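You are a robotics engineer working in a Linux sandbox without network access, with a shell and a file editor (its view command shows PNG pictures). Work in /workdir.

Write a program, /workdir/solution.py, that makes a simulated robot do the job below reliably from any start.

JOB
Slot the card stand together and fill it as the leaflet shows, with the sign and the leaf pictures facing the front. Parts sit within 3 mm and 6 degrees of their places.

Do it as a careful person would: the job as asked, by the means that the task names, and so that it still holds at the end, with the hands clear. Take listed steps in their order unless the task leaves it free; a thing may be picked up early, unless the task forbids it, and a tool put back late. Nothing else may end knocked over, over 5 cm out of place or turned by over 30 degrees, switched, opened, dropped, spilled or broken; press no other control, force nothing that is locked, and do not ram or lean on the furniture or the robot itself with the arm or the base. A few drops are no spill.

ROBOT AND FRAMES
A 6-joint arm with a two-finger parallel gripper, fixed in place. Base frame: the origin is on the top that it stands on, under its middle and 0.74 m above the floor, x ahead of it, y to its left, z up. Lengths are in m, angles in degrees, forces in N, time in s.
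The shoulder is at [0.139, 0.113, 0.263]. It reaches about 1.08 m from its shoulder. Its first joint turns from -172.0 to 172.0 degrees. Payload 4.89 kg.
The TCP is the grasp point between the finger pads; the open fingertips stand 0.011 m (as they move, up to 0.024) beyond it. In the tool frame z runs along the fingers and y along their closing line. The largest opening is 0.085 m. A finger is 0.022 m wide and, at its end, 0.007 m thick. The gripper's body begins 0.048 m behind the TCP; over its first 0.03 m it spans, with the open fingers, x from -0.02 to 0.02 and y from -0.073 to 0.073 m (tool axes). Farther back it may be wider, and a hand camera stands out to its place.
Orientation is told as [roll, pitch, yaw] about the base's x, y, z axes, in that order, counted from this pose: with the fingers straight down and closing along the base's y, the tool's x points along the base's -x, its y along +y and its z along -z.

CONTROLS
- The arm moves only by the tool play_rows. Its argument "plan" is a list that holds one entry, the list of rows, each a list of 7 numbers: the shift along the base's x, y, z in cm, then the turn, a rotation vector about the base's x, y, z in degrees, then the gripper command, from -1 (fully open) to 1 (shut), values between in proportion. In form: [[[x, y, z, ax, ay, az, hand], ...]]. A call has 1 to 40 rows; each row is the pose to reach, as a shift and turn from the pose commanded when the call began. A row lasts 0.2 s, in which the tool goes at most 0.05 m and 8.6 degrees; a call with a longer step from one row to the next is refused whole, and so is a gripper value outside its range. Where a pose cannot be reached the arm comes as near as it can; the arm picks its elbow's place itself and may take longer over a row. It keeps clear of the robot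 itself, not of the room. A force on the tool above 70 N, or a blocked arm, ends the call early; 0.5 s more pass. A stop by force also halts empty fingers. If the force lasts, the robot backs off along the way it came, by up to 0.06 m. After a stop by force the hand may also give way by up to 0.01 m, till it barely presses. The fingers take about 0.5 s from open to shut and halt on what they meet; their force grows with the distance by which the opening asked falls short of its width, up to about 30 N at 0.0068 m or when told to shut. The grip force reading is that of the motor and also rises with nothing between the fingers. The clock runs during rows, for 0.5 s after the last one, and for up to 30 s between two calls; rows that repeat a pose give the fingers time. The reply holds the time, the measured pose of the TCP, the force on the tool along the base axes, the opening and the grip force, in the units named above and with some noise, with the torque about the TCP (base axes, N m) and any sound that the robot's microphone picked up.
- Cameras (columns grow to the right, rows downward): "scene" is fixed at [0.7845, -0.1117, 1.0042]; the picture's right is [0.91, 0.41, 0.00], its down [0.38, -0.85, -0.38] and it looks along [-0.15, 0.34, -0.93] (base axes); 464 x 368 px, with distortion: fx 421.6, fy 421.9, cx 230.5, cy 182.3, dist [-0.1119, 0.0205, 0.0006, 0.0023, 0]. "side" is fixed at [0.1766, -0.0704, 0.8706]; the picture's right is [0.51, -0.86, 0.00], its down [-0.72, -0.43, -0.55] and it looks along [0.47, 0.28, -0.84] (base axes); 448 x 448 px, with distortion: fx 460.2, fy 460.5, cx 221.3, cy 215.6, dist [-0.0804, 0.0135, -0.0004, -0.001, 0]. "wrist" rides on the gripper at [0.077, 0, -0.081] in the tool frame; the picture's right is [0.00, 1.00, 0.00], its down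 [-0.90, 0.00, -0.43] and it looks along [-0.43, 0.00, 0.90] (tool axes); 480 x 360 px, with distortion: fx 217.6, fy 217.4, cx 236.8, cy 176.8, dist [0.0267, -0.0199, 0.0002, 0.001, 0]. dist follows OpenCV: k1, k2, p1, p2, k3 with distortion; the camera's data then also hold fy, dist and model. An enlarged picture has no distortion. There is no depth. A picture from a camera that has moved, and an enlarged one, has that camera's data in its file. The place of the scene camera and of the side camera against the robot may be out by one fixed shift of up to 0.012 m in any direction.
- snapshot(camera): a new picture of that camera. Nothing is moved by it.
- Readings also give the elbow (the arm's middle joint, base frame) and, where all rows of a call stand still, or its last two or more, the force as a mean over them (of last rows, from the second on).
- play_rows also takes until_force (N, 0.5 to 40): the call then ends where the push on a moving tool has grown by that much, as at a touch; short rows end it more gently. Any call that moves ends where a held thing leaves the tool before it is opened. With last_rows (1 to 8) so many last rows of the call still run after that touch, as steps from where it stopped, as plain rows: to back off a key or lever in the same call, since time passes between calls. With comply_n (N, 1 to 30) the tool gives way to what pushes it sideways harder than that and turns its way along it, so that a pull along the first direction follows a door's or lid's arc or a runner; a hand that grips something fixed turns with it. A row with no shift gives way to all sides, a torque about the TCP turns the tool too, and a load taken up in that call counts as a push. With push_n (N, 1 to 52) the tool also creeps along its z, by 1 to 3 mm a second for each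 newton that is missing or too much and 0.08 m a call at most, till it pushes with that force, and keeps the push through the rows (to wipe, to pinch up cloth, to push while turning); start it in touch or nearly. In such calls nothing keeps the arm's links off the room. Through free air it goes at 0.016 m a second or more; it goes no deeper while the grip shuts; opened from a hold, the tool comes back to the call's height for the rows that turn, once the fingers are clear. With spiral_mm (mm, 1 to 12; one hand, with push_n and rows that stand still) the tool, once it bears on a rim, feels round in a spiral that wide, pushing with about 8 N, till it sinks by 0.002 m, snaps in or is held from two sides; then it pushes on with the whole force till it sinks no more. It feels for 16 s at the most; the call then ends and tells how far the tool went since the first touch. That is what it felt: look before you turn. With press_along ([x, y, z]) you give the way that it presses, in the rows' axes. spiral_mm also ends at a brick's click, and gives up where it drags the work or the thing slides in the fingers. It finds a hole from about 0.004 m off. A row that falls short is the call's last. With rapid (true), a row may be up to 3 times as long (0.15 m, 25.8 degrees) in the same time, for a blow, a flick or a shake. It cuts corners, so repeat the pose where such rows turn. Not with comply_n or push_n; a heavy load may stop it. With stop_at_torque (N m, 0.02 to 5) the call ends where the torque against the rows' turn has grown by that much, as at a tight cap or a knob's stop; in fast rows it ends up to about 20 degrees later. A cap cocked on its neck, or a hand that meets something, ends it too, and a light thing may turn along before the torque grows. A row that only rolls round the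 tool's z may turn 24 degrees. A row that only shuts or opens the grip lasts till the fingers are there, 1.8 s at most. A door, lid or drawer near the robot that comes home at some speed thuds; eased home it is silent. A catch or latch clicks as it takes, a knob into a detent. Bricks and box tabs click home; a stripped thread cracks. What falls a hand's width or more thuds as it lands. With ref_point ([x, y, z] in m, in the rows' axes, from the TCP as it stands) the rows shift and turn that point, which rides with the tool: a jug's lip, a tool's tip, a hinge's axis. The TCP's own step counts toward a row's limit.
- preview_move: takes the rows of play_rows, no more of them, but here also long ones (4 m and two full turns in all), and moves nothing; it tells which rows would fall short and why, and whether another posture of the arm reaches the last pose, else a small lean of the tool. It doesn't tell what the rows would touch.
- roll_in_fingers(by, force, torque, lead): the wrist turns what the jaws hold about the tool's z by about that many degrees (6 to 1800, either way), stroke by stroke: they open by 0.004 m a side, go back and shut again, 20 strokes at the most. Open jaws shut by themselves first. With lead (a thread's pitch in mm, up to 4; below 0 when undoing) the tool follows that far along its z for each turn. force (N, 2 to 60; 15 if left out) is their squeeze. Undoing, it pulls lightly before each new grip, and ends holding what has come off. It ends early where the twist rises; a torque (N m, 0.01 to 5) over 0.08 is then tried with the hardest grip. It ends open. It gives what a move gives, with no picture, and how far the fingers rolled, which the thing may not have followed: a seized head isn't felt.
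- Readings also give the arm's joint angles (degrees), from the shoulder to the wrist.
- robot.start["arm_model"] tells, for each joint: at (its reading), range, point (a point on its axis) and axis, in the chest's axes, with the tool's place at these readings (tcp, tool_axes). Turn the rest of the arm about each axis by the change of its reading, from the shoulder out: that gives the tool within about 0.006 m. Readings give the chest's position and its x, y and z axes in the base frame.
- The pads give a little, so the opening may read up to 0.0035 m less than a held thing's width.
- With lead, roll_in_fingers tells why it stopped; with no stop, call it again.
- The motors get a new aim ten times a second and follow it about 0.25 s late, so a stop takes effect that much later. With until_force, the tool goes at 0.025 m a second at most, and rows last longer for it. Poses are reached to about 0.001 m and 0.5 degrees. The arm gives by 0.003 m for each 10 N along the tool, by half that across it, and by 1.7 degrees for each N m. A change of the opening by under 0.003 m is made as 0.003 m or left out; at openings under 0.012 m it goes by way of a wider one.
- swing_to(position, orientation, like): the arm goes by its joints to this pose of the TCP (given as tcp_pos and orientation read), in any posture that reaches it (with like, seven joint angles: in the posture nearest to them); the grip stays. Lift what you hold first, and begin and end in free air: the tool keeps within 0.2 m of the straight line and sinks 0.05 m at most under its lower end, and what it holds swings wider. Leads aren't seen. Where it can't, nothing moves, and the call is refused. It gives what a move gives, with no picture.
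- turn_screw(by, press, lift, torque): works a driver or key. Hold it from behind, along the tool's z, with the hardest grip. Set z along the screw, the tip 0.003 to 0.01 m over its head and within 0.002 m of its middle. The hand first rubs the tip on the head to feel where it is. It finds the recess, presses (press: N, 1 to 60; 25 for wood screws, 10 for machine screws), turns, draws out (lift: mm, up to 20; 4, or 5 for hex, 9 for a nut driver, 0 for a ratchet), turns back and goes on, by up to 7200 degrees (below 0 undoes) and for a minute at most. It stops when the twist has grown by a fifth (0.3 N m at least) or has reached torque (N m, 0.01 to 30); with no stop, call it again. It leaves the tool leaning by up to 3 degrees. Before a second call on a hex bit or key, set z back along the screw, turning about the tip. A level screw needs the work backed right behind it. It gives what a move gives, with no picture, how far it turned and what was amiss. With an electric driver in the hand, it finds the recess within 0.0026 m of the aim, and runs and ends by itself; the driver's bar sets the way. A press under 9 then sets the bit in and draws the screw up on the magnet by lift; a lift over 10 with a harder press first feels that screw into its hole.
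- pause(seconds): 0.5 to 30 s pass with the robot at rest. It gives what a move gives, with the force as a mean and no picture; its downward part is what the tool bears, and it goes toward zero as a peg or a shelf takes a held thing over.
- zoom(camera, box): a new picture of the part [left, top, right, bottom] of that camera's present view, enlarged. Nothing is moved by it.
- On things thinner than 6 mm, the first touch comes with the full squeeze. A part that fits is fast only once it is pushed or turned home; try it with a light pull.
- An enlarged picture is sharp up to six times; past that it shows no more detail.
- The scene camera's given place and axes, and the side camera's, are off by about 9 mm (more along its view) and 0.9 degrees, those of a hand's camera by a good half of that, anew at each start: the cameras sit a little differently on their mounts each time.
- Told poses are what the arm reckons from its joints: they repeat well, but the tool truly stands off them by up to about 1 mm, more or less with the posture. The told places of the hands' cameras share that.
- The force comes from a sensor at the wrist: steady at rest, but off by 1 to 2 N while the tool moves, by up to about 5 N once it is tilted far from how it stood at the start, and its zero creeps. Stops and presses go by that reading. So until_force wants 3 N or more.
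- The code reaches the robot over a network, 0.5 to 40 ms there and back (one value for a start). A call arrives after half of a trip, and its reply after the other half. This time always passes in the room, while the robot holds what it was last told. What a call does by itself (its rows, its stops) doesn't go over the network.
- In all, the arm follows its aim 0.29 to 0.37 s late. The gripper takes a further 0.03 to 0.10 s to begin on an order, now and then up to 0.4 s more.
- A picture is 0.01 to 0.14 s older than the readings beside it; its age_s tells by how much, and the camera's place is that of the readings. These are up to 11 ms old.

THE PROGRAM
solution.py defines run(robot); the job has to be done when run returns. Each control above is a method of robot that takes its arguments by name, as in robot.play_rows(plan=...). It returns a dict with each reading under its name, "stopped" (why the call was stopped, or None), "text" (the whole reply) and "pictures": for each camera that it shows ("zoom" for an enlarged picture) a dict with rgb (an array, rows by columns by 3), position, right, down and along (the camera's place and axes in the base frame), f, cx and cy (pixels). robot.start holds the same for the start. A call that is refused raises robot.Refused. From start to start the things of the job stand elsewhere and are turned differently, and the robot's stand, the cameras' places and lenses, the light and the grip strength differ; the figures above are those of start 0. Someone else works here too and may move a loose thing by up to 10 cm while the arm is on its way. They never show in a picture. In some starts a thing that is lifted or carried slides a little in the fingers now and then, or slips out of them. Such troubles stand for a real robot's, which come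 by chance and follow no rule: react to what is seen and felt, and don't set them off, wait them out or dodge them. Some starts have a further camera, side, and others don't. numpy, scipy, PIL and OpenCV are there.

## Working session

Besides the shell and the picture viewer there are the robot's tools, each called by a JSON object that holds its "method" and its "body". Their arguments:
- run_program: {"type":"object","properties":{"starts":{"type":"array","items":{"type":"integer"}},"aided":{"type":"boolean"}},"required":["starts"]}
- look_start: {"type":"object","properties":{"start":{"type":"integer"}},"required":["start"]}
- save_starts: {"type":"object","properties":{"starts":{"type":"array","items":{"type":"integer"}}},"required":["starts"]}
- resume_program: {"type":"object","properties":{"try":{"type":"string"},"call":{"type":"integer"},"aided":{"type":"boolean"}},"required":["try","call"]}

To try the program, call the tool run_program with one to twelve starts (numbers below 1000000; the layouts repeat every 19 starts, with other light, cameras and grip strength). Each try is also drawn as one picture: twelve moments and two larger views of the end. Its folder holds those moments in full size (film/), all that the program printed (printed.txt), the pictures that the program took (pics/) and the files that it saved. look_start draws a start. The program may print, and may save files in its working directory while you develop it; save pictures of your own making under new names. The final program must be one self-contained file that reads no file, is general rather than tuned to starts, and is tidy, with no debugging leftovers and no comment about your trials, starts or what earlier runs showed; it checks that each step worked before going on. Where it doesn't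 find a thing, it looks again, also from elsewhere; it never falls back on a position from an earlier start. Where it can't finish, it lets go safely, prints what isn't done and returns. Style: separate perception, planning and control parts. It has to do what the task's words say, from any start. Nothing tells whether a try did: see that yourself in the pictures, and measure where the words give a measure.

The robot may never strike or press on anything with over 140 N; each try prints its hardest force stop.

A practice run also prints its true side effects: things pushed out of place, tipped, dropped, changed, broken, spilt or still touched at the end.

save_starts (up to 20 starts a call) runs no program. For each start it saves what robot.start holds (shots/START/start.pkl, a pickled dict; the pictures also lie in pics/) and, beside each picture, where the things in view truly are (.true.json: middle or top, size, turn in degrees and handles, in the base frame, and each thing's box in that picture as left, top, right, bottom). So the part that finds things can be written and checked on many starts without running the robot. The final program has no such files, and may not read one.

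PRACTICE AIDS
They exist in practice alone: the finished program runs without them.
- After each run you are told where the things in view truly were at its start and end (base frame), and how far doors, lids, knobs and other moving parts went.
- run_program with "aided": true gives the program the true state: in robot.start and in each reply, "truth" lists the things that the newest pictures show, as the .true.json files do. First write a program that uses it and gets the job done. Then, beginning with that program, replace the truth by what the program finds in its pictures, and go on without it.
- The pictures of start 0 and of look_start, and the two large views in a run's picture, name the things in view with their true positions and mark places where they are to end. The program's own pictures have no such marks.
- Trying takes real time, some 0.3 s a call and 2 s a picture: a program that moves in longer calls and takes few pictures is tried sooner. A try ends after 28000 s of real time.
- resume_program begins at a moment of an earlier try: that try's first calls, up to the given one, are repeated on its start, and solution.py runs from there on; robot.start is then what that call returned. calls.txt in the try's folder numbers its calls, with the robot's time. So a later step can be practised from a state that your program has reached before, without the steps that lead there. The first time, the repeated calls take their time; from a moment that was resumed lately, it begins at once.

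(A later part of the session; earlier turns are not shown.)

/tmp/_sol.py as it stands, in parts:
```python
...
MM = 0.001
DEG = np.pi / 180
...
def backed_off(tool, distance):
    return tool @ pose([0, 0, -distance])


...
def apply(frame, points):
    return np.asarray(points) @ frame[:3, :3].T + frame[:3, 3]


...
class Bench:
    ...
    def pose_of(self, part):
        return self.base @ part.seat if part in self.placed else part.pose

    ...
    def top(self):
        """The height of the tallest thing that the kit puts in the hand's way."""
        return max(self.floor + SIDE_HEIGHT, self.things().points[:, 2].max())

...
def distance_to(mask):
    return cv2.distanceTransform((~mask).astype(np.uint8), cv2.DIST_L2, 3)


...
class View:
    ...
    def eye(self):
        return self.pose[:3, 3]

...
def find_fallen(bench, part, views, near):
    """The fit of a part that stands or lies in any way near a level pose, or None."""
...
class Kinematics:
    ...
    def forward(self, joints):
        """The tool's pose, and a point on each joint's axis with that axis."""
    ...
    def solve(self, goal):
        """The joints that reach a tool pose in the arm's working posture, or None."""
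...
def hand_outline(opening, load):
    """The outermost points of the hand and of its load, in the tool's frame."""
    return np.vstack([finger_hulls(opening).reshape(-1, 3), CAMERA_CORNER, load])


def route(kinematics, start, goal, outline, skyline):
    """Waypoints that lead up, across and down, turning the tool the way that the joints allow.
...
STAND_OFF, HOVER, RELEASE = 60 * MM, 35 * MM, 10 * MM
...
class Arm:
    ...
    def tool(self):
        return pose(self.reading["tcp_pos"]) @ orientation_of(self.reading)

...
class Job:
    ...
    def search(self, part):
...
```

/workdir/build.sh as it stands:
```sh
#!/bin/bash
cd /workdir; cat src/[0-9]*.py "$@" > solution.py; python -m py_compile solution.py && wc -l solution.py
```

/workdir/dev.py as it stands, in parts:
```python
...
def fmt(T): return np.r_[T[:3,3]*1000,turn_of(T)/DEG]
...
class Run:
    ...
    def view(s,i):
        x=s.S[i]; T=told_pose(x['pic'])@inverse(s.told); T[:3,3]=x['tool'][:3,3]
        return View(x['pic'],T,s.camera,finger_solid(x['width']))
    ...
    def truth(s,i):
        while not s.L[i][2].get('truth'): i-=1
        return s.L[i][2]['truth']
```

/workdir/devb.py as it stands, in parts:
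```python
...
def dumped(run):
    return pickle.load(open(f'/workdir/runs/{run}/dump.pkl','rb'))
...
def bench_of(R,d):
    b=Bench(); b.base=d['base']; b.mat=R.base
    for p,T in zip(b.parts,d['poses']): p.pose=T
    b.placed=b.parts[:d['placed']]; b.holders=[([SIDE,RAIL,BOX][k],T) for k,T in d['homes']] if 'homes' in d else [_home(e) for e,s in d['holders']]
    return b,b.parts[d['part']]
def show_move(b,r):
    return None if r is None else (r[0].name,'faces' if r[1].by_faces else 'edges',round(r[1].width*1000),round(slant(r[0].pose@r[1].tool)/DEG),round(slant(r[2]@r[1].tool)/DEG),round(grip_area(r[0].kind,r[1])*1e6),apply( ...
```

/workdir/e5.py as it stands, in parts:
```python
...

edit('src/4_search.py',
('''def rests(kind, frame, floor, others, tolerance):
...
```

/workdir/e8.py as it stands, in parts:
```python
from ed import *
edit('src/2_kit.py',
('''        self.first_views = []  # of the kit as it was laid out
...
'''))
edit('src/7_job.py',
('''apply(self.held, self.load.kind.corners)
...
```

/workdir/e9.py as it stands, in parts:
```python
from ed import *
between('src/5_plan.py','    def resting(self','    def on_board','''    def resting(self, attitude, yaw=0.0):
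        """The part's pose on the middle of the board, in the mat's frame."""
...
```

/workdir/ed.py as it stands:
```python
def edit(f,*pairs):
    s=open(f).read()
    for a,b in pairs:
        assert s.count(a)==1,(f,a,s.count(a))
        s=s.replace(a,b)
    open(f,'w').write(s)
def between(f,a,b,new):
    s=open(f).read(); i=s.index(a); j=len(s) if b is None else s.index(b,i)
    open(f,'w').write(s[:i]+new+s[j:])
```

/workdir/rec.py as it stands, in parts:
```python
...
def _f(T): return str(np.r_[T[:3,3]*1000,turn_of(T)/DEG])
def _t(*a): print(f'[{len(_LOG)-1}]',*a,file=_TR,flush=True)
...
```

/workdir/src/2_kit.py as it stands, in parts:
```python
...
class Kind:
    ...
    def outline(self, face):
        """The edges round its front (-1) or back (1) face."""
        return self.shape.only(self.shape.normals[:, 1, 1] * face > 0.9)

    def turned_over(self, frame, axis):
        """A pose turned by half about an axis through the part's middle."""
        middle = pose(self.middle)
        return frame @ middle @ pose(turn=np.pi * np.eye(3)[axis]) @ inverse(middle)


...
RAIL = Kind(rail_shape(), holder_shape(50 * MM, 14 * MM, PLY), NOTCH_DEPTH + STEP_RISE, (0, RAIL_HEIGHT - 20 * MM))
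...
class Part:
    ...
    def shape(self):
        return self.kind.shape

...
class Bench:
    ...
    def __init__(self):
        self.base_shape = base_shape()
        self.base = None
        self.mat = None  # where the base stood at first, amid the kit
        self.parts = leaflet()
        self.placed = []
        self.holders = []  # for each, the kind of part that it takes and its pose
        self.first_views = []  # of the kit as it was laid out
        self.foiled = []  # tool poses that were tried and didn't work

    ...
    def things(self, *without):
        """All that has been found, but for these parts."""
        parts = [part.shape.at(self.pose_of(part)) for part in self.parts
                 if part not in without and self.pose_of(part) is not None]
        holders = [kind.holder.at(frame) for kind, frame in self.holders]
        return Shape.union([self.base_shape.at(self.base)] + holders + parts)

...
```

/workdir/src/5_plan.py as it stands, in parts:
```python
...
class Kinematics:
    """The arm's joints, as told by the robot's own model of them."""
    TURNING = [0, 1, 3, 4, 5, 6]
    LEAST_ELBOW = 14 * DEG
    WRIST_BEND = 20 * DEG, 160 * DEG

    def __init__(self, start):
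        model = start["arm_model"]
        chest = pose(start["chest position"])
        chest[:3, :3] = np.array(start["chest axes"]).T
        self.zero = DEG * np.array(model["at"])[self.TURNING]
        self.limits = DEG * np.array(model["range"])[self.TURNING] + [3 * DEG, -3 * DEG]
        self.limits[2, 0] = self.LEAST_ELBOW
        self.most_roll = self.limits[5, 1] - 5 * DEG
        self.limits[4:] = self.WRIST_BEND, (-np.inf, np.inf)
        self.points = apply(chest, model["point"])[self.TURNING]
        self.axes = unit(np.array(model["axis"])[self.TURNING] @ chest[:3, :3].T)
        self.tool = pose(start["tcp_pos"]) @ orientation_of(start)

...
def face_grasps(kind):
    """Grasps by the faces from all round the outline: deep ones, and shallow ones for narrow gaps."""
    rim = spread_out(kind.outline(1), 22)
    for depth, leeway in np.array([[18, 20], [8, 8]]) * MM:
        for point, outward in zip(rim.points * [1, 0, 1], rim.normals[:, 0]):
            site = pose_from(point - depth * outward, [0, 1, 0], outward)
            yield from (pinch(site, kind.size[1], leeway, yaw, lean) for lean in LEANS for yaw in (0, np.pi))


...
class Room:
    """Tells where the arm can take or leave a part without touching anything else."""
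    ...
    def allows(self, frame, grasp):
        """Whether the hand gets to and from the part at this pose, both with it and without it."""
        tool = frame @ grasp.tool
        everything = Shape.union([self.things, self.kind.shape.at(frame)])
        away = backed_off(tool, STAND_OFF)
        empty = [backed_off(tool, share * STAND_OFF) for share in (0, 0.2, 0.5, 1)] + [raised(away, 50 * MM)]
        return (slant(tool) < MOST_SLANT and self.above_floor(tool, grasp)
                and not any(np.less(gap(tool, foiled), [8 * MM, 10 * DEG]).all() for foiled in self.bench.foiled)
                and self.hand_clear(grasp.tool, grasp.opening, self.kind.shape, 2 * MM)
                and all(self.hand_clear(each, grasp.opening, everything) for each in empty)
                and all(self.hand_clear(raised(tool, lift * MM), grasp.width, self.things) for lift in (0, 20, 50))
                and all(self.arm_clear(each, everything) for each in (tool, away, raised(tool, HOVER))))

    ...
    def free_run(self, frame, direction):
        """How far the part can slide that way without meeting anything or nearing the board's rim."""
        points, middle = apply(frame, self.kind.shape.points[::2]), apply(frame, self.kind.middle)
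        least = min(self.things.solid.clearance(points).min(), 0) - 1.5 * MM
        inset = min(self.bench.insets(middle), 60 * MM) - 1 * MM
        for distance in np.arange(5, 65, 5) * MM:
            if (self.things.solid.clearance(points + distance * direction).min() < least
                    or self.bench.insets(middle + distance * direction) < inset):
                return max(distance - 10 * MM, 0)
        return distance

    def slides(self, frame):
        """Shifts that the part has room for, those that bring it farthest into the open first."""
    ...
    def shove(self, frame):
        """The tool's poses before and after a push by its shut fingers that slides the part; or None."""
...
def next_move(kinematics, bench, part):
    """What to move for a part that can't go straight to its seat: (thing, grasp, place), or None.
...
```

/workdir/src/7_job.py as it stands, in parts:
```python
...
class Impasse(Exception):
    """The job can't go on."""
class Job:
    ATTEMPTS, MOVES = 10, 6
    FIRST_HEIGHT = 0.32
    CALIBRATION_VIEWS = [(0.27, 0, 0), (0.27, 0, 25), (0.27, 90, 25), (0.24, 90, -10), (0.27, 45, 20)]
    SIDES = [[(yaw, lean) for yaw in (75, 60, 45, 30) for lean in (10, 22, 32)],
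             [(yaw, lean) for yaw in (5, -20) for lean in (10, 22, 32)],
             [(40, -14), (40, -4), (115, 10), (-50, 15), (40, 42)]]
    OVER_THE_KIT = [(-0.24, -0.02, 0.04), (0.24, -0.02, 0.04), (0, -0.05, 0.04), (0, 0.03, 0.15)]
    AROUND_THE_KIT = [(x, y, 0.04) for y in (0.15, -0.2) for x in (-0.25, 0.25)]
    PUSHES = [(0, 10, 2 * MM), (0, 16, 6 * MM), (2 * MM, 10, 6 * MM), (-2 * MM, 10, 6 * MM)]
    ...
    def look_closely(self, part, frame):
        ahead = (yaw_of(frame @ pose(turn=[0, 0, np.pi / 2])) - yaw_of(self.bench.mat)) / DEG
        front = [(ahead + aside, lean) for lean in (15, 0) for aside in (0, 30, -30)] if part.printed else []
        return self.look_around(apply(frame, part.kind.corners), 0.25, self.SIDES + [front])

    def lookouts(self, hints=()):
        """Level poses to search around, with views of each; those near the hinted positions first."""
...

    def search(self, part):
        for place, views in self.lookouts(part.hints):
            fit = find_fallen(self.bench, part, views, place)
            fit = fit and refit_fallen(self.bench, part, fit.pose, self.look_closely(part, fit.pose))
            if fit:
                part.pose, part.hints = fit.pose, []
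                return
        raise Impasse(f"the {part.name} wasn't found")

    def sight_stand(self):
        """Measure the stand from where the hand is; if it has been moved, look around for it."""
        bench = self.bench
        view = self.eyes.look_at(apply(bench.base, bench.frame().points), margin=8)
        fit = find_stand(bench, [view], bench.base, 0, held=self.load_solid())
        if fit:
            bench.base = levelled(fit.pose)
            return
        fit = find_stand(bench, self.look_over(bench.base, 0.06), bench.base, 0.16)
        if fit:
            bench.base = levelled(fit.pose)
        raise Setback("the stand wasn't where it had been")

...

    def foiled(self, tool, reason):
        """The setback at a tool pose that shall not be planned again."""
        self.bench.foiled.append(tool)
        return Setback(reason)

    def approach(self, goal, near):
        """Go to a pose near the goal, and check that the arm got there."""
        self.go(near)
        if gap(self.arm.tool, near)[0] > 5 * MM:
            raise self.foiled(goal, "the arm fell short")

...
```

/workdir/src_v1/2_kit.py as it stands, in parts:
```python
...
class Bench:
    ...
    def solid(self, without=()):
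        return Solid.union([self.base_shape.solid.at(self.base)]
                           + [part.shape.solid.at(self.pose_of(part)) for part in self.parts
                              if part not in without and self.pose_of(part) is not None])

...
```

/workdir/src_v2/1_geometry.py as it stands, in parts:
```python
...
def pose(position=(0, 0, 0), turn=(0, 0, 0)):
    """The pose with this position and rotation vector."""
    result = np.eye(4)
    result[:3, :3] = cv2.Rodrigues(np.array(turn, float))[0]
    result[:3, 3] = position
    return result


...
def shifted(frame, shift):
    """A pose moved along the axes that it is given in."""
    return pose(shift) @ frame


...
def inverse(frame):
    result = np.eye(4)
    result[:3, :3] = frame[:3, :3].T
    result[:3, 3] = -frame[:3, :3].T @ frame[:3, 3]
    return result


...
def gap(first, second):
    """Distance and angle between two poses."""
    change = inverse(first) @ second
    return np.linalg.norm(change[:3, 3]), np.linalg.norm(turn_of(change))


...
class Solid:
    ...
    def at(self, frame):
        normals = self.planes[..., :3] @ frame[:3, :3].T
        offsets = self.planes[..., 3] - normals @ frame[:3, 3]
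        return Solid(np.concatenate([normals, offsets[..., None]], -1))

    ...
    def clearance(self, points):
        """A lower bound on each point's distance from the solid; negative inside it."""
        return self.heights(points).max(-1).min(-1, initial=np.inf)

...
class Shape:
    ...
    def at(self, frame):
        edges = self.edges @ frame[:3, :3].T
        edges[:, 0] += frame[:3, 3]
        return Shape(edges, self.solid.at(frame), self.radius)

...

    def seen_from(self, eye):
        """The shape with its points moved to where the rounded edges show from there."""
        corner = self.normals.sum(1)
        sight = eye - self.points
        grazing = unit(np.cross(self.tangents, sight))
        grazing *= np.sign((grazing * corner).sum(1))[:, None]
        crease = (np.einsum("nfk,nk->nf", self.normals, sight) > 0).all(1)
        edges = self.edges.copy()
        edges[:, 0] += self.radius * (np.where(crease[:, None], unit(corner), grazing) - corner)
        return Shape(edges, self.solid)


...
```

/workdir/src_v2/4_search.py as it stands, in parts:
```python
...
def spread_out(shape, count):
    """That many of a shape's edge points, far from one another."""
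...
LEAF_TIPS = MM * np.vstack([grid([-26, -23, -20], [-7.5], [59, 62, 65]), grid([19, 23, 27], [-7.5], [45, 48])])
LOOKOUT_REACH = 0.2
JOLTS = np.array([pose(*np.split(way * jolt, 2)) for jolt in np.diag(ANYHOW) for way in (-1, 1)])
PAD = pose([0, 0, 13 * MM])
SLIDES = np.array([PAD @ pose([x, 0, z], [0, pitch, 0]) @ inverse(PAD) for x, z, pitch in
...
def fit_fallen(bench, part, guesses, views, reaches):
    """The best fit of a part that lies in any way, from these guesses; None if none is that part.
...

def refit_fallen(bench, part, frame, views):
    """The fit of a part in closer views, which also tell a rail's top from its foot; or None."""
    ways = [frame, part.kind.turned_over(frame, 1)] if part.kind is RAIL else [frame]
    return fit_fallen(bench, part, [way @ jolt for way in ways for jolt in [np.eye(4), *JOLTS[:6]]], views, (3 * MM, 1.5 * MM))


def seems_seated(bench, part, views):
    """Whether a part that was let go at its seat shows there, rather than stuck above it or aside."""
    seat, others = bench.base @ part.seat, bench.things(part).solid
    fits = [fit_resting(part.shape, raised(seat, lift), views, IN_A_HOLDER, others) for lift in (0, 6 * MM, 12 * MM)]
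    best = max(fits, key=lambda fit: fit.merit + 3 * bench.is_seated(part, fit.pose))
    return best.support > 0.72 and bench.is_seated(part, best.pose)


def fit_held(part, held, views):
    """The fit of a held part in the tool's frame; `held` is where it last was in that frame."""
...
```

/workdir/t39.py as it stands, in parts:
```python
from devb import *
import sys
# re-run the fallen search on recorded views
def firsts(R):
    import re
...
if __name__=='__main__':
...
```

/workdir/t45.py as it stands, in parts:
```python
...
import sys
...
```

```bash
cd /workdir && cat > t53.py <<'E'
from devb import *
from t39 import firsts
import sys,re
# find_fallen on the close views (with and without the wide ones) where the refit was doubtful
for run in sys.argv[1:]:
    R=Run(run); F=firsts(R); old={int(m.group(1)):m.group(2) for m in re.finditer(r'\[(\d+)\] +refit_fallen (.*)',R.trace)}
    finds={int(m.group(1)) for m in re.finditer(r'\[(\d+)\] +find_fallen (.*)',R.trace)}
    for d in dumped(run):
        i=d['i']
        if i not in old or not d['arg']: continue
        o=re.search(r'\d\.\d\d/\d+/-?\d+|None',old[i]).group(0)
        if o!='None' and float(o[:4])>=0.85: continue
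        b,p=bench_of(R,d); b.first_views=F; idx=[i]
        while idx[-1]-2 in R.S and len(idx)<3+p.printed: idx.append(idx[-1]-2)
        views=[R.view(k) for k in idx[::-1]]; t=time.time()
        c=apply(d['arg'][0],p.kind.middle); near=b.mat.copy(); near[:2,3]=c[:2]
        word={'side':'stepped side','rail':'rail'}.get(p.name.split()[-1],p.name if 'box' in p.name else 'rail')
        known=[apply(b.pose_of(q),q.kind.middle) for q in b.parts if q is not p and b.pose_of(q) is not None]
        T=[x for k in idx for x in R.truth(k) if word in x['name'] and min(np.linalg.norm(np.array(known)-x['centre'],axis=1))>.008]
        T=min(T,key=lambda x:np.linalg.norm(x['centre']-c)) if T else None
        f=find_fallen(b,p,views,near)
        print(run[-11:],i,p.name[:12].ljust(12),'old',o,T and ((c-T['centre'])*1000).round(),'new',f and f'{f.support:.2f}/{f.count}/{f.merit:.0f}','err',f and T and ((apply(f.pose,p.kind.middle)-T['centre'])*1000).round(),f'{time.time()-t:.0f}s',flush=True)
E
(timeout 570 python t53.py 028_start52 027_start46 > /tmp/a.txt 2>&1 &  timeout 570 python t53.py 028_start54 028_start51 028_start50 028_start53 028_start55 027_start44 027_start48 027_start49 022_start41 022_start39 022_start42 > /tmp/b.txt 2>&1; wait); cat /tmp/a.txt /tmp/b.txt
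```

```text
028_start52 260 plain rail 2 old None [ 30. -17.  40.] new 0.81/340/15 err [ 0. -0. -0.] 15s
028_start52 296 plain rail 2 old None [ 63. -32.  50.] new 0.99/135/20 err [-0. -1.  0.] 14s
028_start52 308 plain rail 2 old 0.81/322/16 [ 0. -1.  1.] new 0.82/323/17 err [-0. -0. -0.] 14s
028_start52 338 plain rail 2 old None [-13. -35.   9.] new 0.88/348/19 err [-0. -1. -0.] 14s
028_start52 708 green card b old None [ 0. -4. -0.] new None err None 24s
028_start52 722 green card b old 0.66/246/7 [-28. -26.  55.] new 0.99/275/23 err [ 0.  1. -1.] 20s
028_start52 744 green card b old 0.72/298/8 [-28. -26.  53.] new 1.00/296/24 err [ 0.  1. -1.] 19s
028_start52 766 green card b old None [-30. -25.  68.] new 1.00/284/23 err [ 1.  1. -2.] 16s
028_start52 817 green card b old 0.72/299/8 [ -0. -23.  33.] new 0.97/419/22 err [ 0.  1. -1.] 19s
028_start52 893 green card b old None [-1. -5.  3.] new 0.74/178/8 err [-14. -39.  46.] 23s
028_start52 907 green card b old 0.82/322/14 [-13.   0.  14.] new 0.98/384/22 err [ 0.  0. -1.] 18s
027_start46 295 yellow card  old 0.78/417/14 [ 1. -0. -2.] new 0.90/481/21 err [ 1. -1.  0.] 11s
027_start46 331 yellow card  old 0.74/409/11 [ 1. -0.  1.] new 0.70/398/7 err [ 1. -2.  9.] 17s
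028_start54 251 red card box old 0.69/295/7 [-40.  -7.  43.] new 0.90/377/17 err [ 0. -1.  1.] 19s
028_start54 273 red card box old 0.70/316/7 [-43. -11.  38.] new 0.98/369/23 err [ 1.  0. -0.] 19s
028_start54 295 red card box old 0.73/370/8 [-46. -11.  39.] new 0.83/190/14 err [-37.  12.  63.] 17s
028_start54 317 red card box old 0.66/277/6 [-44. -11.  39.] new 0.92/352/17 err [ 1. -0.  0.] 18s
028_start54 339 red card box old 0.66/351/4 [-44. -11.  38.] new 0.84/361/15 err [ 0. -1.  1.] 16s
028_start51 263 plain rail 4 old None [-65.   1.  48.] new 0.90/306/18 err [1. 1. 1.] 12s
028_start53 248 plain rail 2 old 0.82/377/16 [ 0. -1.  2.] new 0.81/377/16 err [0. 0. 0.] 14s
027_start49 177 plain rail 1 old None [ 238. -174.   70.] new None err None 16s
022_start41 193 plain rail 2 old None [295. -54.  80.] new None err None 13s
022_start39 77 right steppe old 0.84/668/16 [-1. -0. -0.] new 0.84/665/16 err [-1.  0. -1.] 21s
022_start39 105 right steppe old None [27. -1. -8.] new 0.91/723/20 err [-0.  0. -1.] 24s
```

```bash
cd /workdir && awk -F'[][]' '$2>=196 && $2<=232' runs/028_start52/trace.txt | cut -c1-170; python t45.py 028_start52 rail 204-228 | cut -c1-200
```

```text
[196]     fit seems_seated 0.98/66/15 [ 0.38 -0.27  0.28  0.06 -0.09 -0.05]
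[196]     fit seems_seated 0.99/67/14 [ 0.16 -0.37 -0.35  0.04 -0.17 -0.06]
[196]     fit seems_seated 0.96/70/12 [-0.02 -0.42  1.45  0.04 -0.35 -0.01]
[196]   seated True 1
[196] == plain rail 1 [ 0.  0. 64.] 0
[198]     fit pick 1.00/68/14 
[203]   picked w 0.0059 [-0.64 -0.14  0.25  0.12 -0.17  0.03]
[205]   stand 0 0.94/514/22 [ 0.38 -0.34  0.43 -0.22 -0.05 -0.  ]
[207]   held 1.00/24/14 1 [ 0.16 -0.    0.26  0.   -0.26 -0.05]
[208]   stand 0 0.97/511/23 [-0.37  0.01 -0.26 -0.14  0.    0.02]
[219] insert RAISED Setback("the plain rail 1 didn't go in")
[219] install RAISED Setback("the plain rail 1 didn't go in")
[221]   stand 0 0.96/513/24 [ 0.27  0.2   0.33 -0.03 -0.14 -0.14]
[223]   held 0.92/24/13 1 [ 0.11 -0.03 -6.33  0.   -0.09 -0.01]
[224]   stand 0 0.96/512/23 [-0.26 -0.01 -0.25 -0.06 -0.1   0.02]
[229]   insert 5 [ 0.29 -0.1   1.36 -0.1  -0.11  0.01] [-1.4, -1.0, 1.0]
[229]   let go 0.0059 c=[759.69 195.89  90.61] up=[ 0. -0.  1.] yaw=1 [-1.4, -1.0, 1.0]
[232]     fit seems_seated 0.97/65/15 [ 0.31 -0.46  0.08 -0.05 -0.11 -0.05]
[232]     fit seems_seated 0.95/63/13 [ 0.14 -0.53 -0.39 -0.05 -0.16 -0.06]
[232]     fit seems_seated 0.94/62/11 [-0.08 -0.59 -0.77 -0.04 -0.28 -0.06]
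[232]   seated True 1
[232] == plain rail 2 [ 0.  0. 64.] 0
---
204 play_rows 19 {} [0.7597, 0.1965, 0.2582] [0.0, -0.1, 1.6] F [-1.3, -0.5, 0.3] M [0.03, -0.19, -0.01] 0.0059  []
205 zoom [([0.76, 0.196, 0.224], 2.0, 0, [0.193, 0.254])]
206 play_rows 4 {} [0.7607, 0.1954, 0.1906] [-0.3, -0.1, 1.6] F [-1.0, -0.5, 0.6] M [0.07, -0.14, 0.0] 0.0059  []
207 zoom [([0.761, 0.195, 0.156], 2.0, 0, [0.126, 0.187])]
208 zoom [([0.761, 0.195, 0.156], 2.0, 0, [0.126, 0.187])]
209 play_rows 6 {'until_force': 8} [0.7599, 0.1954, 0.1663] [0.2, -0.1, 1.1] F [-0.9, -0.7, 0.5] M [0.1, -0.13, 0.01] 0.0059  []
210 play_rows 2 {'until_force': 8} [0.7601, 0.1966, 0.1623] [-0.3, -0.1, 1.6] F [-1.0, 0.3, 0.7] M [-0.04, -0.14, 0.0] 0.0059  []
211 play_rows 2 {'until_force': 8} [0.76, 0.1955, 0.1591] [0.2, -0.1, 1.6] F [-0.5, -0.4, 0.3] M [0.05, -0.07, 0.0] 0.0059  []
212 play_rows 2 {'until_force': 8} [0.76, 0.1956, 0.1573] [0.2, -0.1, 1.6] F [-1.4, -0.1, -0.2] M [0.0, -0.2, 0.0] 0.0059  []
213 play_rows 18 {'until_force': 10} [0.7606, 0.196, 0.1307] [-0.1, 0.2, 1.5] F [-1.4, -0.2, 1.4] M [0.1, -0.23, -0.01] 0.0059 stopped in row 12: the fo []
214 play_rows 9 {'until_force': 16} [0.7603, 0.196, 0.1305] [-0.2, -0.2, 1.5] F [-1.8, -0.9, 1.3] M [0.13, -0.17, -0.01] 0.0059 stopped in row 5: the for []
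215 play_rows 2 {'until_force': 8} [0.7618, 0.196, 0.1329] [-0.1, 0.3, 1.5] F [-0.8, 0.0, -0.5] M [0.02, -0.09, -0.01] 0.0059  []
216 play_rows 10 {'until_force': 10} [0.7621, 0.1958, 0.131] [-0.1, 0.1, 1.5] F [-1.9, -0.2, 1.3] M [0.02, -0.18, 0.0] 0.0059 stopped in row 4: the for []
217 play_rows 3 {'until_force': 8} [0.7577, 0.1957, 0.1335] [0.4, 0.0, 1.4] F [-0.6, -0.4, -0.7] M [0.04, -0.11, -0.02] 0.0059  []
218 play_rows 10 {'until_force': 10} [0.7583, 0.1955, 0.1307] [0.4, -0.1, 1.4] F [0.0, -1.3, 1.6] M [0.17, -0.15, -0.01] 0.0059 stopped in row 5: the for []
219 play_rows 5 {} [0.7574, 0.1957, 0.1619] [0.3, 0.2, 1.4] F [-1.5, -0.8, -1.1] M [0.12, -0.2, -0.02] 0.0059  []
220 play_rows 8 {} [0.7603, 0.1956, 0.2578] [-0.2, 0.2, 1.4] F [-1.5, -0.4, -1.4] M [0.06, -0.21, -0.01] 0.0059  []
221 zoom [([0.76, 0.195, 0.217], 1.0, 1, [0.187, 0.248])]
222 play_rows 4 {} [0.7602, 0.1956, 0.1904] [-0.2, -0.2, 1.4] F [-1.6, -0.1, 0.3] M [0.0, -0.23, 0.0] 0.0059  []
223 zoom [([0.761, 0.195, 0.15], 1.0, 0, [0.12, 0.18])]
224 zoom [([0.76, 0.195, 0.15], 1.0, 0, [0.12, 0.18])]
225 play_rows 5 {'until_force': 8} [0.76, 0.1966, 0.1738] [0.3, 0.1, 1.4] F [-0.6, -0.4, 0.6] M [0.06, -0.07, 0.01] 0.0059  []
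226 play_rows 3 {'until_force': 8} [0.7599, 0.1953, 0.1682] [-0.2, 0.4, 1.4] F [-1.3, -0.8, 0.4] M [0.12, -0.19, 0.01] 0.0059  []
227 play_rows 2 {'until_force': 8} [0.7597, 0.1966, 0.165] [0.3, -0.2, 1.4] F [-0.8, 0.0, 0.3] M [0.0, -0.09, 0.01] 0.0059  []
228 play_rows 2 {'until_force': 8} [0.7598, 0.1956, 0.1638] [-0.2, -0.1, 1.4] F [-0.5, -0.3, 0.0] M [0.04, -0.06, 0.0] 0.0059  []
[207]   held 1.00/24/14 1 [ 0.16 -0.    0.26  0.   -0.26 -0.05]
[223]   held 0.92/24/13 1 [ 0.11 -0.03 -6.33  0.   -0.09 -0.01]
```

```bash
cd /workdir && cat > e10.py <<'E'
from ed import *
between('src/4_search.py','def refit_fallen','def seems_seated','''def refit_fallen(bench, part, frame, views):
    """The fit of a part in closer views, or None. In doubt, it is sought afresh in them.

    They also tell a rail's top from its foot.
    """
    ways = [frame, part.kind.turned_over(frame, 1)] if part.kind is RAIL else [frame]
    guesses = [way @ jolt for way in ways for jolt in [np.eye(4), *JOLTS[:6]]]
    fit = fit_fallen(bench, part, guesses, views, (3 * MM, 1.5 * MM))
    if fit and fit.merit > CONVINCING:
        return fit
    near = shifted(bench.mat, (apply(frame, part.kind.middle) - bench.mat[:3, 3]) * [1, 1, 0])
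    return max(filter(None, [fit, find_fallen(bench, part, views, near)]), key=lambda each: each.merit, default=None)


''')
edit('src/4_search.py',('LOOKOUT_REACH = 0.2\n','LOOKOUT_REACH = 0.2\nCONVINCING = 15  # the merit of a fit that needs no second look\n'))
between('src/7_job.py','    def search(self, part):','    def sight_stand','''    def search(self, part):
        fits = []
        for place, views in self.lookouts(part.hints):
            fit = find_fallen(self.bench, part, views, place)
            fit = fit and refit_fallen(self.bench, part, fit.pose, self.look_closely(part, fit.pose))
            if fit:
                fits.append(fit)
                if fit.merit > CONVINCING:
                    break
        if not fits:
            raise Impasse(f"the {part.name} wasn't found")
        part.pose, part.hints = max(fits, key=lambda each: each.merit).pose, []

''')
edit('src/7_job.py',
('ATTEMPTS, MOVES = 10, 6','ATTEMPTS, MOVES = 14, 6'),
('''    def foiled(self, tool, reason):
        """The setback at a tool pose that shall not be planned again."""
        self.bench.foiled.append(tool)
''','''    def foiled(self, tool, reason, radius=8 * MM):
        """The setback at a tool pose near which no grasp shall be planned again."""
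        self.bench.foiled.append((tool, radius))
'''),
('"the arm fell short")','"the arm fell short", 40 * MM)'))
edit('src/2_kit.py',("# tool poses that were tried and didn't work","# tool poses that were tried and didn't work, each with a radius to shun"))
edit('src/5_plan.py',
('''    LEAST_ELBOW = 14 * DEG
''','''    ELBOW_BEND = 14 * DEG, 154 * DEG
'''),
('''        self.limits[2, 0] = self.LEAST_ELBOW
''','''        self.limits[2] = self.ELBOW_BEND
'''),
('''                and not any(np.less(gap(tool, foiled), [8 * MM, 10 * DEG]).all() for foiled in self.bench.foiled)
''','''                and not any(np.less(gap(tool, tried), [radius, 10 * DEG]).all() for tried, radius in self.bench.foiled)
'''),
('rim = spread_out(kind.outline(1), 22)','rim = spread_out(kind.outline(1), 34)'),
('''        points, middle = apply(frame, self.kind.shape.points[::2]), apply(frame, self.kind.middle)
        least = min(self.things.solid.clearance(points).min(), 0) - 1.5 * MM
''','''        shape, middle = self.kind.shape.at(frame), apply(frame, self.kind.middle)
        least = min(self.things.distance_to(shape), 0) - 1.5 * MM
'''),
('''        for distance in np.arange(5, 65, 5) * MM:
            if (self.things.solid.clearance(points + distance * direction).min() < least
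''','''        for distance in np.arange(4, 65, 4) * MM:
            if (self.things.distance_to(shape.at(pose(distance * direction))) < least
'''),
('return max(distance - 10 * MM, 0)','return max(distance - 8 * MM, 0)'))
edit('src/1_geometry.py',
('''    def seen_from(self, eye):''','''    def distance_to(self, other):
        """About how far two shapes are apart; negative where one reaches into the other."""
        return min(self.solid.clearance(other.points).min(), other.solid.clearance(self.points).min())

    def seen_from(self, eye):'''))
E
python e10.py && sed -i 's/def distance_to(self, other)/def clearance(self, other)/' src/1_geometry.py && sed -i 's/things.distance_to(/things.clearance(/' src/5_plan.py && ./build.sh && cat t47.py && cat > t54.py <<'E'
from devb import *
import sys
run=sys.argv[1]; R=Run(run); K=Kinematics(R.L[0][2])
for i in map(int,sys.argv[2:]):
    d=[d for d in dumped(run) if not d['arg'] and d['i']==i][0]; b,p=bench_of(R,d); t=time.time()
    print(i,apply(inverse(b.mat)@p.pose,p.kind.middle)*1000,show_move(b,next_move(K,b,p)),round(time.time()-t))
    room=Room(K,b,p); print('  slides',[(s*1000).round() for s in room.slides(p.pose)]); r=room.shove(p.pose)
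    print('  shove',r and (fmt(r[0]),(r[1]-r[0])[:3,3]*1000),round(time.time()-t),flush=True)
E
python t54.py 028_start52 525 690 308
```

```text
2187 solution.py
from devb import *
import sys
for run in sys.argv[1:]:
    R=Run(run); K=Kinematics(R.L[0][2]); seen=set()
    for d in dumped(run):
        b,p=bench_of(R,d)
        if p.pose is None or d['arg']: continue
        t=time.time(); r=Room(K,b,p).shove(p.pose)
        print(run,d['i'],p.name,apply(inverse(b.base)@p.pose,p.kind.middle)*1000,p.pose[2,:3],'->',r and (apply(inverse(b.base)@r[0],[0,0,fingertip(0)])*1000,round(slant(r[0])/DEG),(r[1]-r[0])[:3,3]*1000),round(time.time()-t,1),flush=True)
525 [153.22  36.94  38.86] ('yellow card box', 'faces', 15, 0, 0, 146, array([ -99.23, -124.13,   39.12]), array([0., 0., 1.])) 4
  slides [array([-16.,  -0.,   0.]), array([64.,  2.,  0.])]
  shove None 5
690 [146.92 -34.74   7.57] None 21
  slides [array([64.,  2.,  0.]), array([48., 21.,  0.]), array([17., 17.,  0.]), array([ 6., 15.,  0.]), array([-0., 16.,  0.]), array([-6., 15.,  0.]), array([-17.,  17.,   0.]), array([-16.,  -0.,   0.]), array([-19.,   7.,   0.])]
  shove (array([873.13, 119.5 ,  44.74, -92.04, 134.19,  16.23]), array([ 9.36, 24.26,  0.  ])) 22
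308 [-282.25  -99.2    17.19] ('plain rail 2', 'edges', 60, 54, 30, 135, array([ -83.17, -107.43,   68.16]), array([-1.,  0.,  0.])) 9
  slides [array([64.,  2.,  0.]), array([ 60., -23.,   0.])]
  shove (array([ 385.87,  116.4 ,   47.79,    2.19, -179.99,   -0.  ]), array([73.98,  1.8 ,  0.  ])) 10
```

```bash
cd /workdir && cat > t55.py <<'E'
from devb import *
R=Run('028_start52'); K=Kinematics(R.L[0][2])
d=[d for d in dumped('028_start52') if not d['arg'] and d['i']==308][0]; b,p=bench_of(R,d)
_,g,pl=next_move(K,b,p); tool=p.pose@g.tool; away=backed_off(tool,STAND_OFF)
for T in [tool,away]+route(K,R.tool(308),away,hand_outline(g.opening,np.zeros((0,3))),lambda _:b.top()+HOVER):
    j=K.solve(T); print(fmt(T),None if j is None else j/DEG, None if j is None else K.forward(j)[1][2:]*1000)
for i in range(309,315): print(R.L[i][2]['tcp_pos'],R.L[i][2]['joint angles'],[v for k,v in R.L[i][2].items() if k.startswith('out')])
print(R.L[0][2]['arm_model'])
E
python t55.py | cut -c1-600
```

```text
[430.15 135.08  39.74 150.44 -47.64  80.64] [  18.63   65.81  147.2   260.03  120.88 -139.92] [[425.14 130.29 436.93]
 [222.7   62.13 108.25]
 [182.16 182.53 108.25]
 [322.6  175.66 122.98]]
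[384.61 152.23  74.84 150.44 -47.64  80.64] [  26.8    59.87  153.32  256.34  126.67 -132.98] [[384.95 171.85 476.12]
 [193.36  75.14 148.1 ]
 [136.11 188.55 148.1 ]
 [277.07 192.81 158.06]]
[ 511.4   136.7   212.18   58.76 -156.28    7.25] [  4.69  10.9  112.15 111.94  98.22 -35.72] [[139.46  13.45 680.18]
 [466.92  40.19 466.38]
 [456.58 166.81 466.38]
 [536.59 158.94 350.08]]
[ 479.7   140.58  219.08   99.86 -142.82   22.87] [  9.39   2.21 125.56 130.45 105.3  -60.89] [[ 74.94   9.51 687.54]
 [380.66  59.95 447.44]
 [359.97 185.3  447.44]
 [467.3  176.23 355.87]]
[ 448.    144.47  225.64 -130.53  115.69  -42.44] [ 14.45  -3.66 138.19 151.06 112.08 -85.7 ] [[ 31.87  -0.05 686.99]
 [302.49  69.57 412.09]
 [270.84 192.6  412.09]
 [398.58 186.62 351.81]]
[ 416.31  148.35  227.05 -146.75   81.39  -62.5 ] [  20.11   -3.03  149.67  176.79  118.98 -109.83] [[ 36.38  -1.22 687.26]
 [238.82  72.82 359.86]
 [195.19 192.13 359.86]
 [334.28 191.4  334.55]]
[384.61 152.23  77.32 150.44 -47.64  80.64] [  26.8    59.25  153.54  255.93  126.67 -132.98] [[382.84 170.79 480.14]
 [193.36  75.14 150.59]
 [136.11 188.55 150.59]
 [277.08 192.81 160.55]]
[384.61 152.23  74.84 150.44 -47.64  80.64] [  26.8    59.87  153.32  256.34  126.67 -132.98] [[384.95 171.85 476.12]
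 [193.36  75.14 148.1 ]
 [136.11 188.55 148.1 ]
 [277.07 192.81 158.06]]
[0.3848, 0.1532, 0.1124] [27.2, 49.6, 0.0, 156.0, 248.7, 127.2, -133.0] ["row 26 (row 26: the arm would meet the robot's body; short by 0.009 m and 0.0 degrees)"]
[0.3934, 0.1467, 0.1084] [24.6, 51.3, 0.0, 155.7, 251.5, 125.2, -135.0] ["row 12 (row 12: the arm would meet the robot's body; short by 0.005 m and 0.0 degrees)"]
[0.4048, 0.1421, 0.0894] [22.3, 56.1, 0.0, 153.6, 255.2, 123.4, -136.9] ["row 13 (row 13: the arm would meet the robot's body; short by 0.017 m and 0.0 degrees)"]
[0.379, 0.1535, 0.1167] [27.7, 48.6, 0.0, 157.0, 248.2, 127.2, -132.0] ["row 13 (row 13: the arm would meet the robot's body; short by 0.008 m and 0.0 degrees)"]
[0.3897, 0.1458, 0.192] [14.7, 0.9, 0.0, 159.2, 196.1, 108.4, -138.1] ["row 10 (row 10: the arm would meet the robot's body; short by 0.023 m and 0.0 degrees)"]
[0.3904, 0.1464, 0.1956] [14.6, -0.1, 0.0, 159.0, 194.9, 108.2, 41.5] ["row 36 (row 36: the arm would meet the robot's body; short by 0.027 m and 0.0 degrees)"]
{'at': [36.74, 2.35, 0.0, 113.74, 116.1, 90.0, 36.74], 'range': [[-170.0, 170.0], [-95.0, 112.0], [0.0, 0.0], [2.0, 164.0], [-66.0, 273.0], [-170.0, 170.0], [-175.0, 175.0]], 'point': [[0.06, 0.0, 0.0], [-0.0226, 0.1106, 0.0], [-0.0226, 0.1106, 0.0], [0.0698, 0.016, 0.4247], [0.3519, 0.2266, 0.2523], [0.2759, 0.3284, 0.2523], [0.3561, 0.3882, 0.1524]], 'axis': [[0.0, 0.0, 1.0], [-0.5982, 0.8013, 0.0], [0.0, 0.0, 0.0], [-0.5982, 0.8013, 0.0], [0.5982, -0.8013, 0.0], [-0.8013, -0.5982, -0.0002], [0.0002, 0.0002, -1.0]], 'slides': [False, False, False, False, False, False, False], 'tcp': [0.3561,
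```

```bash
cd /workdir && cat > mv.py <<'E'

# ---- development: beliefs are displaced, as if things had been moved ----
import random as _rnd
_install=Job.install
_MV=None
def _moving(self,part):
    global _MV
    b=self.bench
    if _MV is None:
        _rnd.seed(int(abs(b.base[0,3])*1e7)); _MV=dict(zip(_rnd.sample(range(11),4),'sspp'))
    w=_MV.pop(b.parts.index(part),None)
    if w:
        a=_rnd.uniform(0,6.28); r=_rnd.choice([.01,.03,.06,.1]); D=pose([r*np.cos(a),r*np.sin(a),0],[0,0,_rnd.uniform(-15,15)*DEG])
        _t('MOVED',w,part.name,_f(D))
        if w=='s': b.base=b.base@D
        else: part.pose=part.pose@D
    _install(self,part)
Job.install=_moving
E
./build.sh rec.py mv.py
```

```text
2268 solution.py
```

{"method": "run_program", "body": {"starts": [56,57,58,59], "aided": true}}

```text
start 56: the program ran to its end; ended at 571 s after 315 calls; force stops 0; side effects: none; picture: runs/029_start56/film.png
truly, at the start (base frame, m): stand base middle [0.76, 0.231, 0.024], turned 0.0 degrees; stepped side middle [0.625, 0.208, 0.075], turned 0.0 degrees; stepped side middle [0.57, 0.208, 0.075], turned 0.0 degrees; sign rail middle [0.465, 0.082, 0.039], turned 0.0 degrees; plain rail middle [0.465, 0.142, 0.039], turned 0.0 degrees; plain rail middle [0.465, 0.202, 0.039], turned 0.0 degrees; plain rail middle [0.465, 0.262, 0.039], turned 0.0 degrees; plain rail middle [0.465, 0.322, 0.039], turned 0.0 degrees; red card box middle [1.065, 0.137, 0.048], turned 0.0 degrees; yellow card box middle [0.925, 0.267, 0.048], turned 0.0 degrees; green card box middle [0.925, 0.137, 0.048], turned 0.0 degrees; purple card box middle [1.065, 0.267, 0.048], turned 0.0 degrees
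truly, at the end (base frame, m): stand base middle [0.76, 0.231, 0.024], turned 0.0 degrees; stepped side middle [0.796, 0.238, 0.094], turned 0.0 degrees; stepped side middle [0.724, 0.238, 0.094], turned 0.0 degrees; sign rail middle [0.76, 0.185, 0.07], turned 0.0 degrees; plain rail middle [0.76, 0.211, 0.09], turned 0.0 degrees; plain rail middle [0.76, 0.237, 0.11], turned 0.0 degrees; plain rail middle [0.76, 0.289, 0.15], turned 0.0 degrees; plain rail middle [0.76, 0.263, 0.13], turned 0.0 degrees; red card box middle [0.76, 0.199, 0.119], turned 0.0 degrees; yellow card box middle [0.761, 0.223, 0.139], turned 1.0 degrees; green card box middle [0.76, 0.25, 0.159], turned 0.0 degrees; purple card box middle [0.759, 0.276, 0.179], turned 0.0 degrees
Setback: the right stepped side wasn't where it had been
Setback: the stand wasn't where it had been
Setback: the plain rail 3 wasn't where it had been
Setback: the stand wasn't where it had been
cpu 97 calls 316

start 57: the program ran to its end; ended at 586 s after 313 calls; force stops 0; side effects: none; picture: runs/029_start57/film.png
truly, at the start (base frame, m): stand base middle [0.66, 0.23, 0.024], turned 0.0 degrees; stepped side middle [0.525, 0.208, 0.075], turned 0.0 degrees; stepped side middle [0.47, 0.208, 0.075], turned 0.0 degrees; sign rail middle [0.365, 0.082, 0.039], turned 0.0 degrees; plain rail middle [0.365, 0.142, 0.039], turned 0.0 degrees; plain rail middle [0.365, 0.202, 0.039], turned 0.0 degrees; plain rail middle [0.365, 0.262, 0.039], turned 0.0 degrees; plain rail middle [0.365, 0.322, 0.039], turned 0.0 degrees; red card box middle [0.965, 0.137, 0.048], turned 0.0 degrees; yellow card box middle [0.825, 0.267, 0.048], turned 0.0 degrees; green card box middle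 [0.825, 0.137, 0.048], turned 0.0 degrees; purple card box middle [0.965, 0.267, 0.048], turned 0.0 degrees; green leaf blotter middle [0.137, 0.373, 0.024], turned 0.0 degrees; red leaf blotter middle [0.137, 0.275, 0.024], turned 0.0 degrees; felt pad middle [0.137, 0.177, 0.024], turned 0.0 degrees
truly, at the end (base frame, m): stand base middle [0.66, 0.23, 0.024], turned 0.0 degrees; stepped side middle [0.696, 0.237, 0.094], turned 0.0 degrees; stepped side middle [0.624, 0.237, 0.094], turned 0.0 degrees; sign rail middle [0.66, 0.184, 0.07], turned 0.0 degrees; plain rail middle [0.66, 0.21, 0.09], turned -1.0 degrees; plain rail middle [0.66, 0.236, 0.11], turned 0.0 degrees; plain rail middle [0.661, 0.262, 0.13], turned 0.0 degrees; plain rail middle [0.661, 0.288, 0.15], turned 0.0 degrees; red card box middle [0.66, 0.197, 0.119], turned -1.0 degrees; yellow card box middle [0.66, 0.223, 0.139], turned 0.0 degrees; green card box middle [0.66, 0.249, 0.159], turned -1.0 degrees; purple card box middle [0.66, 0.276, 0.179], turned 0.0 degrees; green leaf blotter middle [0.137, 0.373, 0.024], turned 0.0 degrees; red leaf blotter middle [0.137, 0.275, 0.024], turned 0.0 degrees; felt pad middle [0.137, 0.177, 0.024], turned 0.0 degrees
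Setback: the plain rail 1 wasn't where it had been
Setback: the stand wasn't where it had been
Setback: the stand wasn't where it had been
Setback: the green card box wasn't where it had been
cpu 90 calls 314

start 58: the program ran to its end; ended at 884 s after 453 calls; force stops 0; side effects: none; picture: runs/029_start58/film.png
truly, at the start (base frame, m): stand base middle [0.76, 0.23, 0.024], turned 0.0 degrees; stepped side middle [0.625, 0.208, 0.075], turned 0.0 degrees; stepped side middle [0.57, 0.208, 0.075], turned 0.0 degrees; sign rail middle [0.465, 0.082, 0.039], turned 0.0 degrees; plain rail middle [0.465, 0.142, 0.039], turned 0.0 degrees; plain rail middle [0.465, 0.202, 0.039], turned 0.0 degrees; plain rail middle [0.465, 0.262, 0.039], turned 0.0 degrees; plain rail middle [0.465, 0.322, 0.039], turned 0.0 degrees; red card box middle [1.065, 0.137, 0.048], turned 0.0 degrees; yellow card box middle [0.925, 0.267, 0.048], turned 0.0 degrees; green card box middle [0.925, 0.137, 0.048], turned 0.0 degrees; purple card box middle [1.065, 0.267, 0.048], turned 0.0 degrees; green leaf blotter middle [0.237, 0.373, 0.024], turned 0.0 degrees; red leaf blotter middle [0.237, 0.275, 0.024], turned 0.0 degrees; leaf press leaflet middle [0.025, 0.564, 0.133], turned 0.0 degrees; felt pad middle [0.237, 0.177, 0.024], turned 0.0 degrees
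truly, at the end (base frame, m): stand base middle [0.76, 0.229, 0.024], turned 0.0 degrees; stepped side middle [0.724, 0.236, 0.094], turned 0.0 degrees; stepped side middle [0.797, 0.236, 0.094], turned 0.0 degrees; sign rail middle [0.76, 0.183, 0.07], turned 0.0 degrees; plain rail middle [0.76, 0.209, 0.09], turned 0.0 degrees; plain rail middle [0.76, 0.235, 0.11], turned 0.0 degrees; plain rail middle [0.761, 0.261, 0.13], turned 0.0 degrees; plain rail middle [0.761, 0.287, 0.15], turned 0.0 degrees; red card box middle [0.76, 0.196, 0.119], turned 0.0 degrees; yellow card box middle [0.759, 0.22, 0.139], turned 0.0 degrees; green card box middle [0.761, 0.247, 0.159], turned 0.0 degrees; purple card box middle [0.657, 0.106, 0.048], turned 0.0 degrees; green leaf blotter middle [0.237, 0.373, 0.024], turned 0.0 degrees; red leaf blotter middle [0.237, 0.275, 0.024], turned 0.0 degrees; leaf press leaflet middle [0.025, 0.564, 0.133], turned 0.0 degrees; felt pad middle [0.237, 0.177, 0.024], turned 0.0 degrees
Setback: the stand wasn't where it had been
Setback: the sign rail wasn't where it had been
Setback: the plain rail 1 wasn't where it had been
Setback: the stand wasn't where it had been
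Setback: the stand wasn't where it had been
Setback: the stand wasn't where it had been
Setback: the stand wasn't where it had been
Setback: the stand wasn't where it had been
Setback: the stand wasn't where it had been
Setback: the stand wasn't where it had been
Setback: the stand wasn't where it had been
Setback: the stand wasn't where it had been
Setback: the stand wasn't where it had been
Setback: the stand wasn't where it had been
Setback: the stand wasn't where it had been
Setback: the stand wasn't where it had been
Setback: the stand wasn't where it had been
Stopped, because there were too many setbacks. Not in place: purple card box.
cpu 198 calls 454

start 59: the program ran to its end; ended at 748 s after 352 calls; force stops 0; side effects: none; picture: runs/029_start59/film.png
truly, at the start (base frame, m): stand base middle [0.76, 0.231, 0.024], turned 0.0 degrees; stepped side middle [0.625, 0.208, 0.075], turned 0.0 degrees; stepped side middle [0.57, 0.208, 0.075], turned 0.0 degrees; sign rail middle [0.465, 0.082, 0.039], turned 0.0 degrees; plain rail middle [0.465, 0.142, 0.039], turned 0.0 degrees; plain rail middle [0.465, 0.202, 0.039], turned 0.0 degrees; plain rail middle [0.465, 0.262, 0.039], turned 0.0 degrees; plain rail middle [0.465, 0.322, 0.039], turned 0.0 degrees; red card box middle [1.065, 0.137, 0.048], turned 0.0 degrees; yellow card box middle [0.925, 0.267, 0.048], turned 0.0 degrees; green card box middle [0.925, 0.137, 0.048], turned 0.0 degrees; purple card box middle [1.065, 0.267, 0.048], turned 0.0 degrees; felt pad middle [0.237, 0.177, 0.024], turned 0.0 degrees; red leaf blotter middle [0.237, 0.275, 0.024], turned 0.0 degrees; green leaf blotter middle [0.237, 0.373, 0.024], turned 0.0 degrees; card stand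 leaflet middle [0.691, 0.49, 0.133], turned 2.0 degrees
truly, at the end (base frame, m): stand base middle [0.76, 0.229, 0.024], turned 0.0 degrees; stepped side middle [0.796, 0.237, 0.094], turned 0.0 degrees; stepped side middle [0.724, 0.237, 0.094], turned 0.0 degrees; sign rail middle [0.76, 0.184, 0.07], turned 0.0 degrees; plain rail middle [0.76, 0.21, 0.09], turned 0.0 degrees; plain rail middle [0.76, 0.236, 0.11], turned 0.0 degrees; plain rail middle [0.76, 0.262, 0.13], turned 0.0 degrees; plain rail middle [0.76, 0.288, 0.15], turned 0.0 degrees; red card box middle [0.76, 0.197, 0.119], turned 0.0 degrees; yellow card box middle [0.782, 0.097, 0.048], turned 150.0 degrees; green card box middle [0.925, 0.136, 0.048], turned 0.0 degrees; purple card box middle [1.065, 0.267, 0.048], turned 0.0 degrees; felt pad middle [0.237, 0.177, 0.024], turned 0.0 degrees; red leaf blotter middle [0.237, 0.275, 0.024], turned 0.0 degrees; green leaf blotter middle [0.237, 0.373, 0.024], turned 0.0 degrees; card stand leaflet middle [0.691, 0.49, 0.133], turned 2.0 degrees
Setback: the plain rail 4 wasn't where it had been
Setback: the stand wasn't where it had been
Setback: the stand wasn't where it had been
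Setback: the stand wasn't where it had been
Setback: the stand wasn't where it had been
Setback: the stand wasn't where it had been
Setback: the stand wasn't where it had been
Setback: the stand wasn't where it had been
Setback: the stand wasn't where it had been
Setback: the stand wasn't where it had been
Setback: the stand wasn't where it had been
Setback: the stand wasn't where it had been
Setback: the stand wasn't where it had been
Setback: the stand wasn't where it had been
Setback: the stand wasn't where it had been
Stopped, because there were too many setbacks. Not in place: yellow card box, green card box, purple card box.
cpu 152 calls 353
```

```bash
cd /workdir && for r in 56 57 58 59; do grep -A7 "MOVED s" runs/029_start$r/trace.txt | grep "MOVED\|stand 0" | cut -c1-150; done; grep -n "  stand" runs/029_start59/trace.txt | tail -12 | cut -c1-120; grep -n "  stand" runs/029_start58/trace.txt | tail -6 | cut -c1-120
```

```text
[78] MOVED s left stepped side [-51.83  30.23   0.     0.     0.    11.38]
[87]   stand 0 None 
[93]   stand 0.16 0.88/785/18 [ 44.76 -38.71  -0.49  -0.04   0.03 -11.35]
[95]   stand 0 0.91/315/21 [ 0.24 -0.13  0.4  -0.09  0.06 -0.06]
[266] MOVED s green card box [9.39 3.44 0.   0.   0.   9.3 ]
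[277]   stand 0 None 
[283]   stand 0.16 0.72/1225/10 [-9.93 -1.2   0.59 -0.03  0.1  -9.28]
[135] MOVED s plain rail 2 [-25.03 -16.53   0.     0.     0.    -4.06]
[144]   stand 0 None 
[150]   stand 0.16 0.75/1106/12 [23.54 18.79  0.67  0.06  0.07  4.04]
[152]   stand 0 0.91/547/20 [ 0.56 -0.39 -0.95  0.03  0.05  0.03]
[185] MOVED s plain rail 4 [-40.95  91.23   0.     0.     0.     3.57]
[196]   stand 0 None 
[202]   stand 0.16 0.84/1768/14 [ 35.48 -92.79   0.47   0.07  -0.02  -3.66]
[43] MOVED s right stepped side [-9.49 99.55  0.    0.    0.    5.57]
[52]   stand 0 None 
[58]   stand 0.16 0.94/464/15 [  -0.21 -100.67    0.45   -0.06   -0.04   -5.57]
[60]   stand 0 1.00/138/19 [-0.28  1.14 -0.74 -0.02 -0.02  0.03]
[286] MOVED s purple card box [-7.6   6.5   0.    0.    0.    7.11]
[297]   stand 0 None 
[303]   stand 0.16 None 
[213] MOVED s yellow card box [ -7.6    6.5    0.     0.     0.   -11.52]
[222]   stand 0 None 
[228]   stand 0.16 None 
[230]   stand 0 None 
150:[286]   stand 0 None 
151:[292]   stand 0.16 None 
153:[294]   stand 0 None 
154:[300]   stand 0.16 None 
156:[302]   stand 0 None 
157:[308]   stand 0.16 None 
159:[310]   stand 0 None 
160:[316]   stand 0.16 None 
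162:[318]   stand 0 None 
163:[324]   stand 0.16 None 
165:[326]   stand 0 None 
166:[332]   stand 0.16 None 
205:[407]   stand 0 None 
206:[413]   stand 0.16 None 
209:[417]   stand 0 None 
210:[423]   stand 0.16 None 
213:[427]   stand 0 None 
214:[433]   stand 0.16 None 
```

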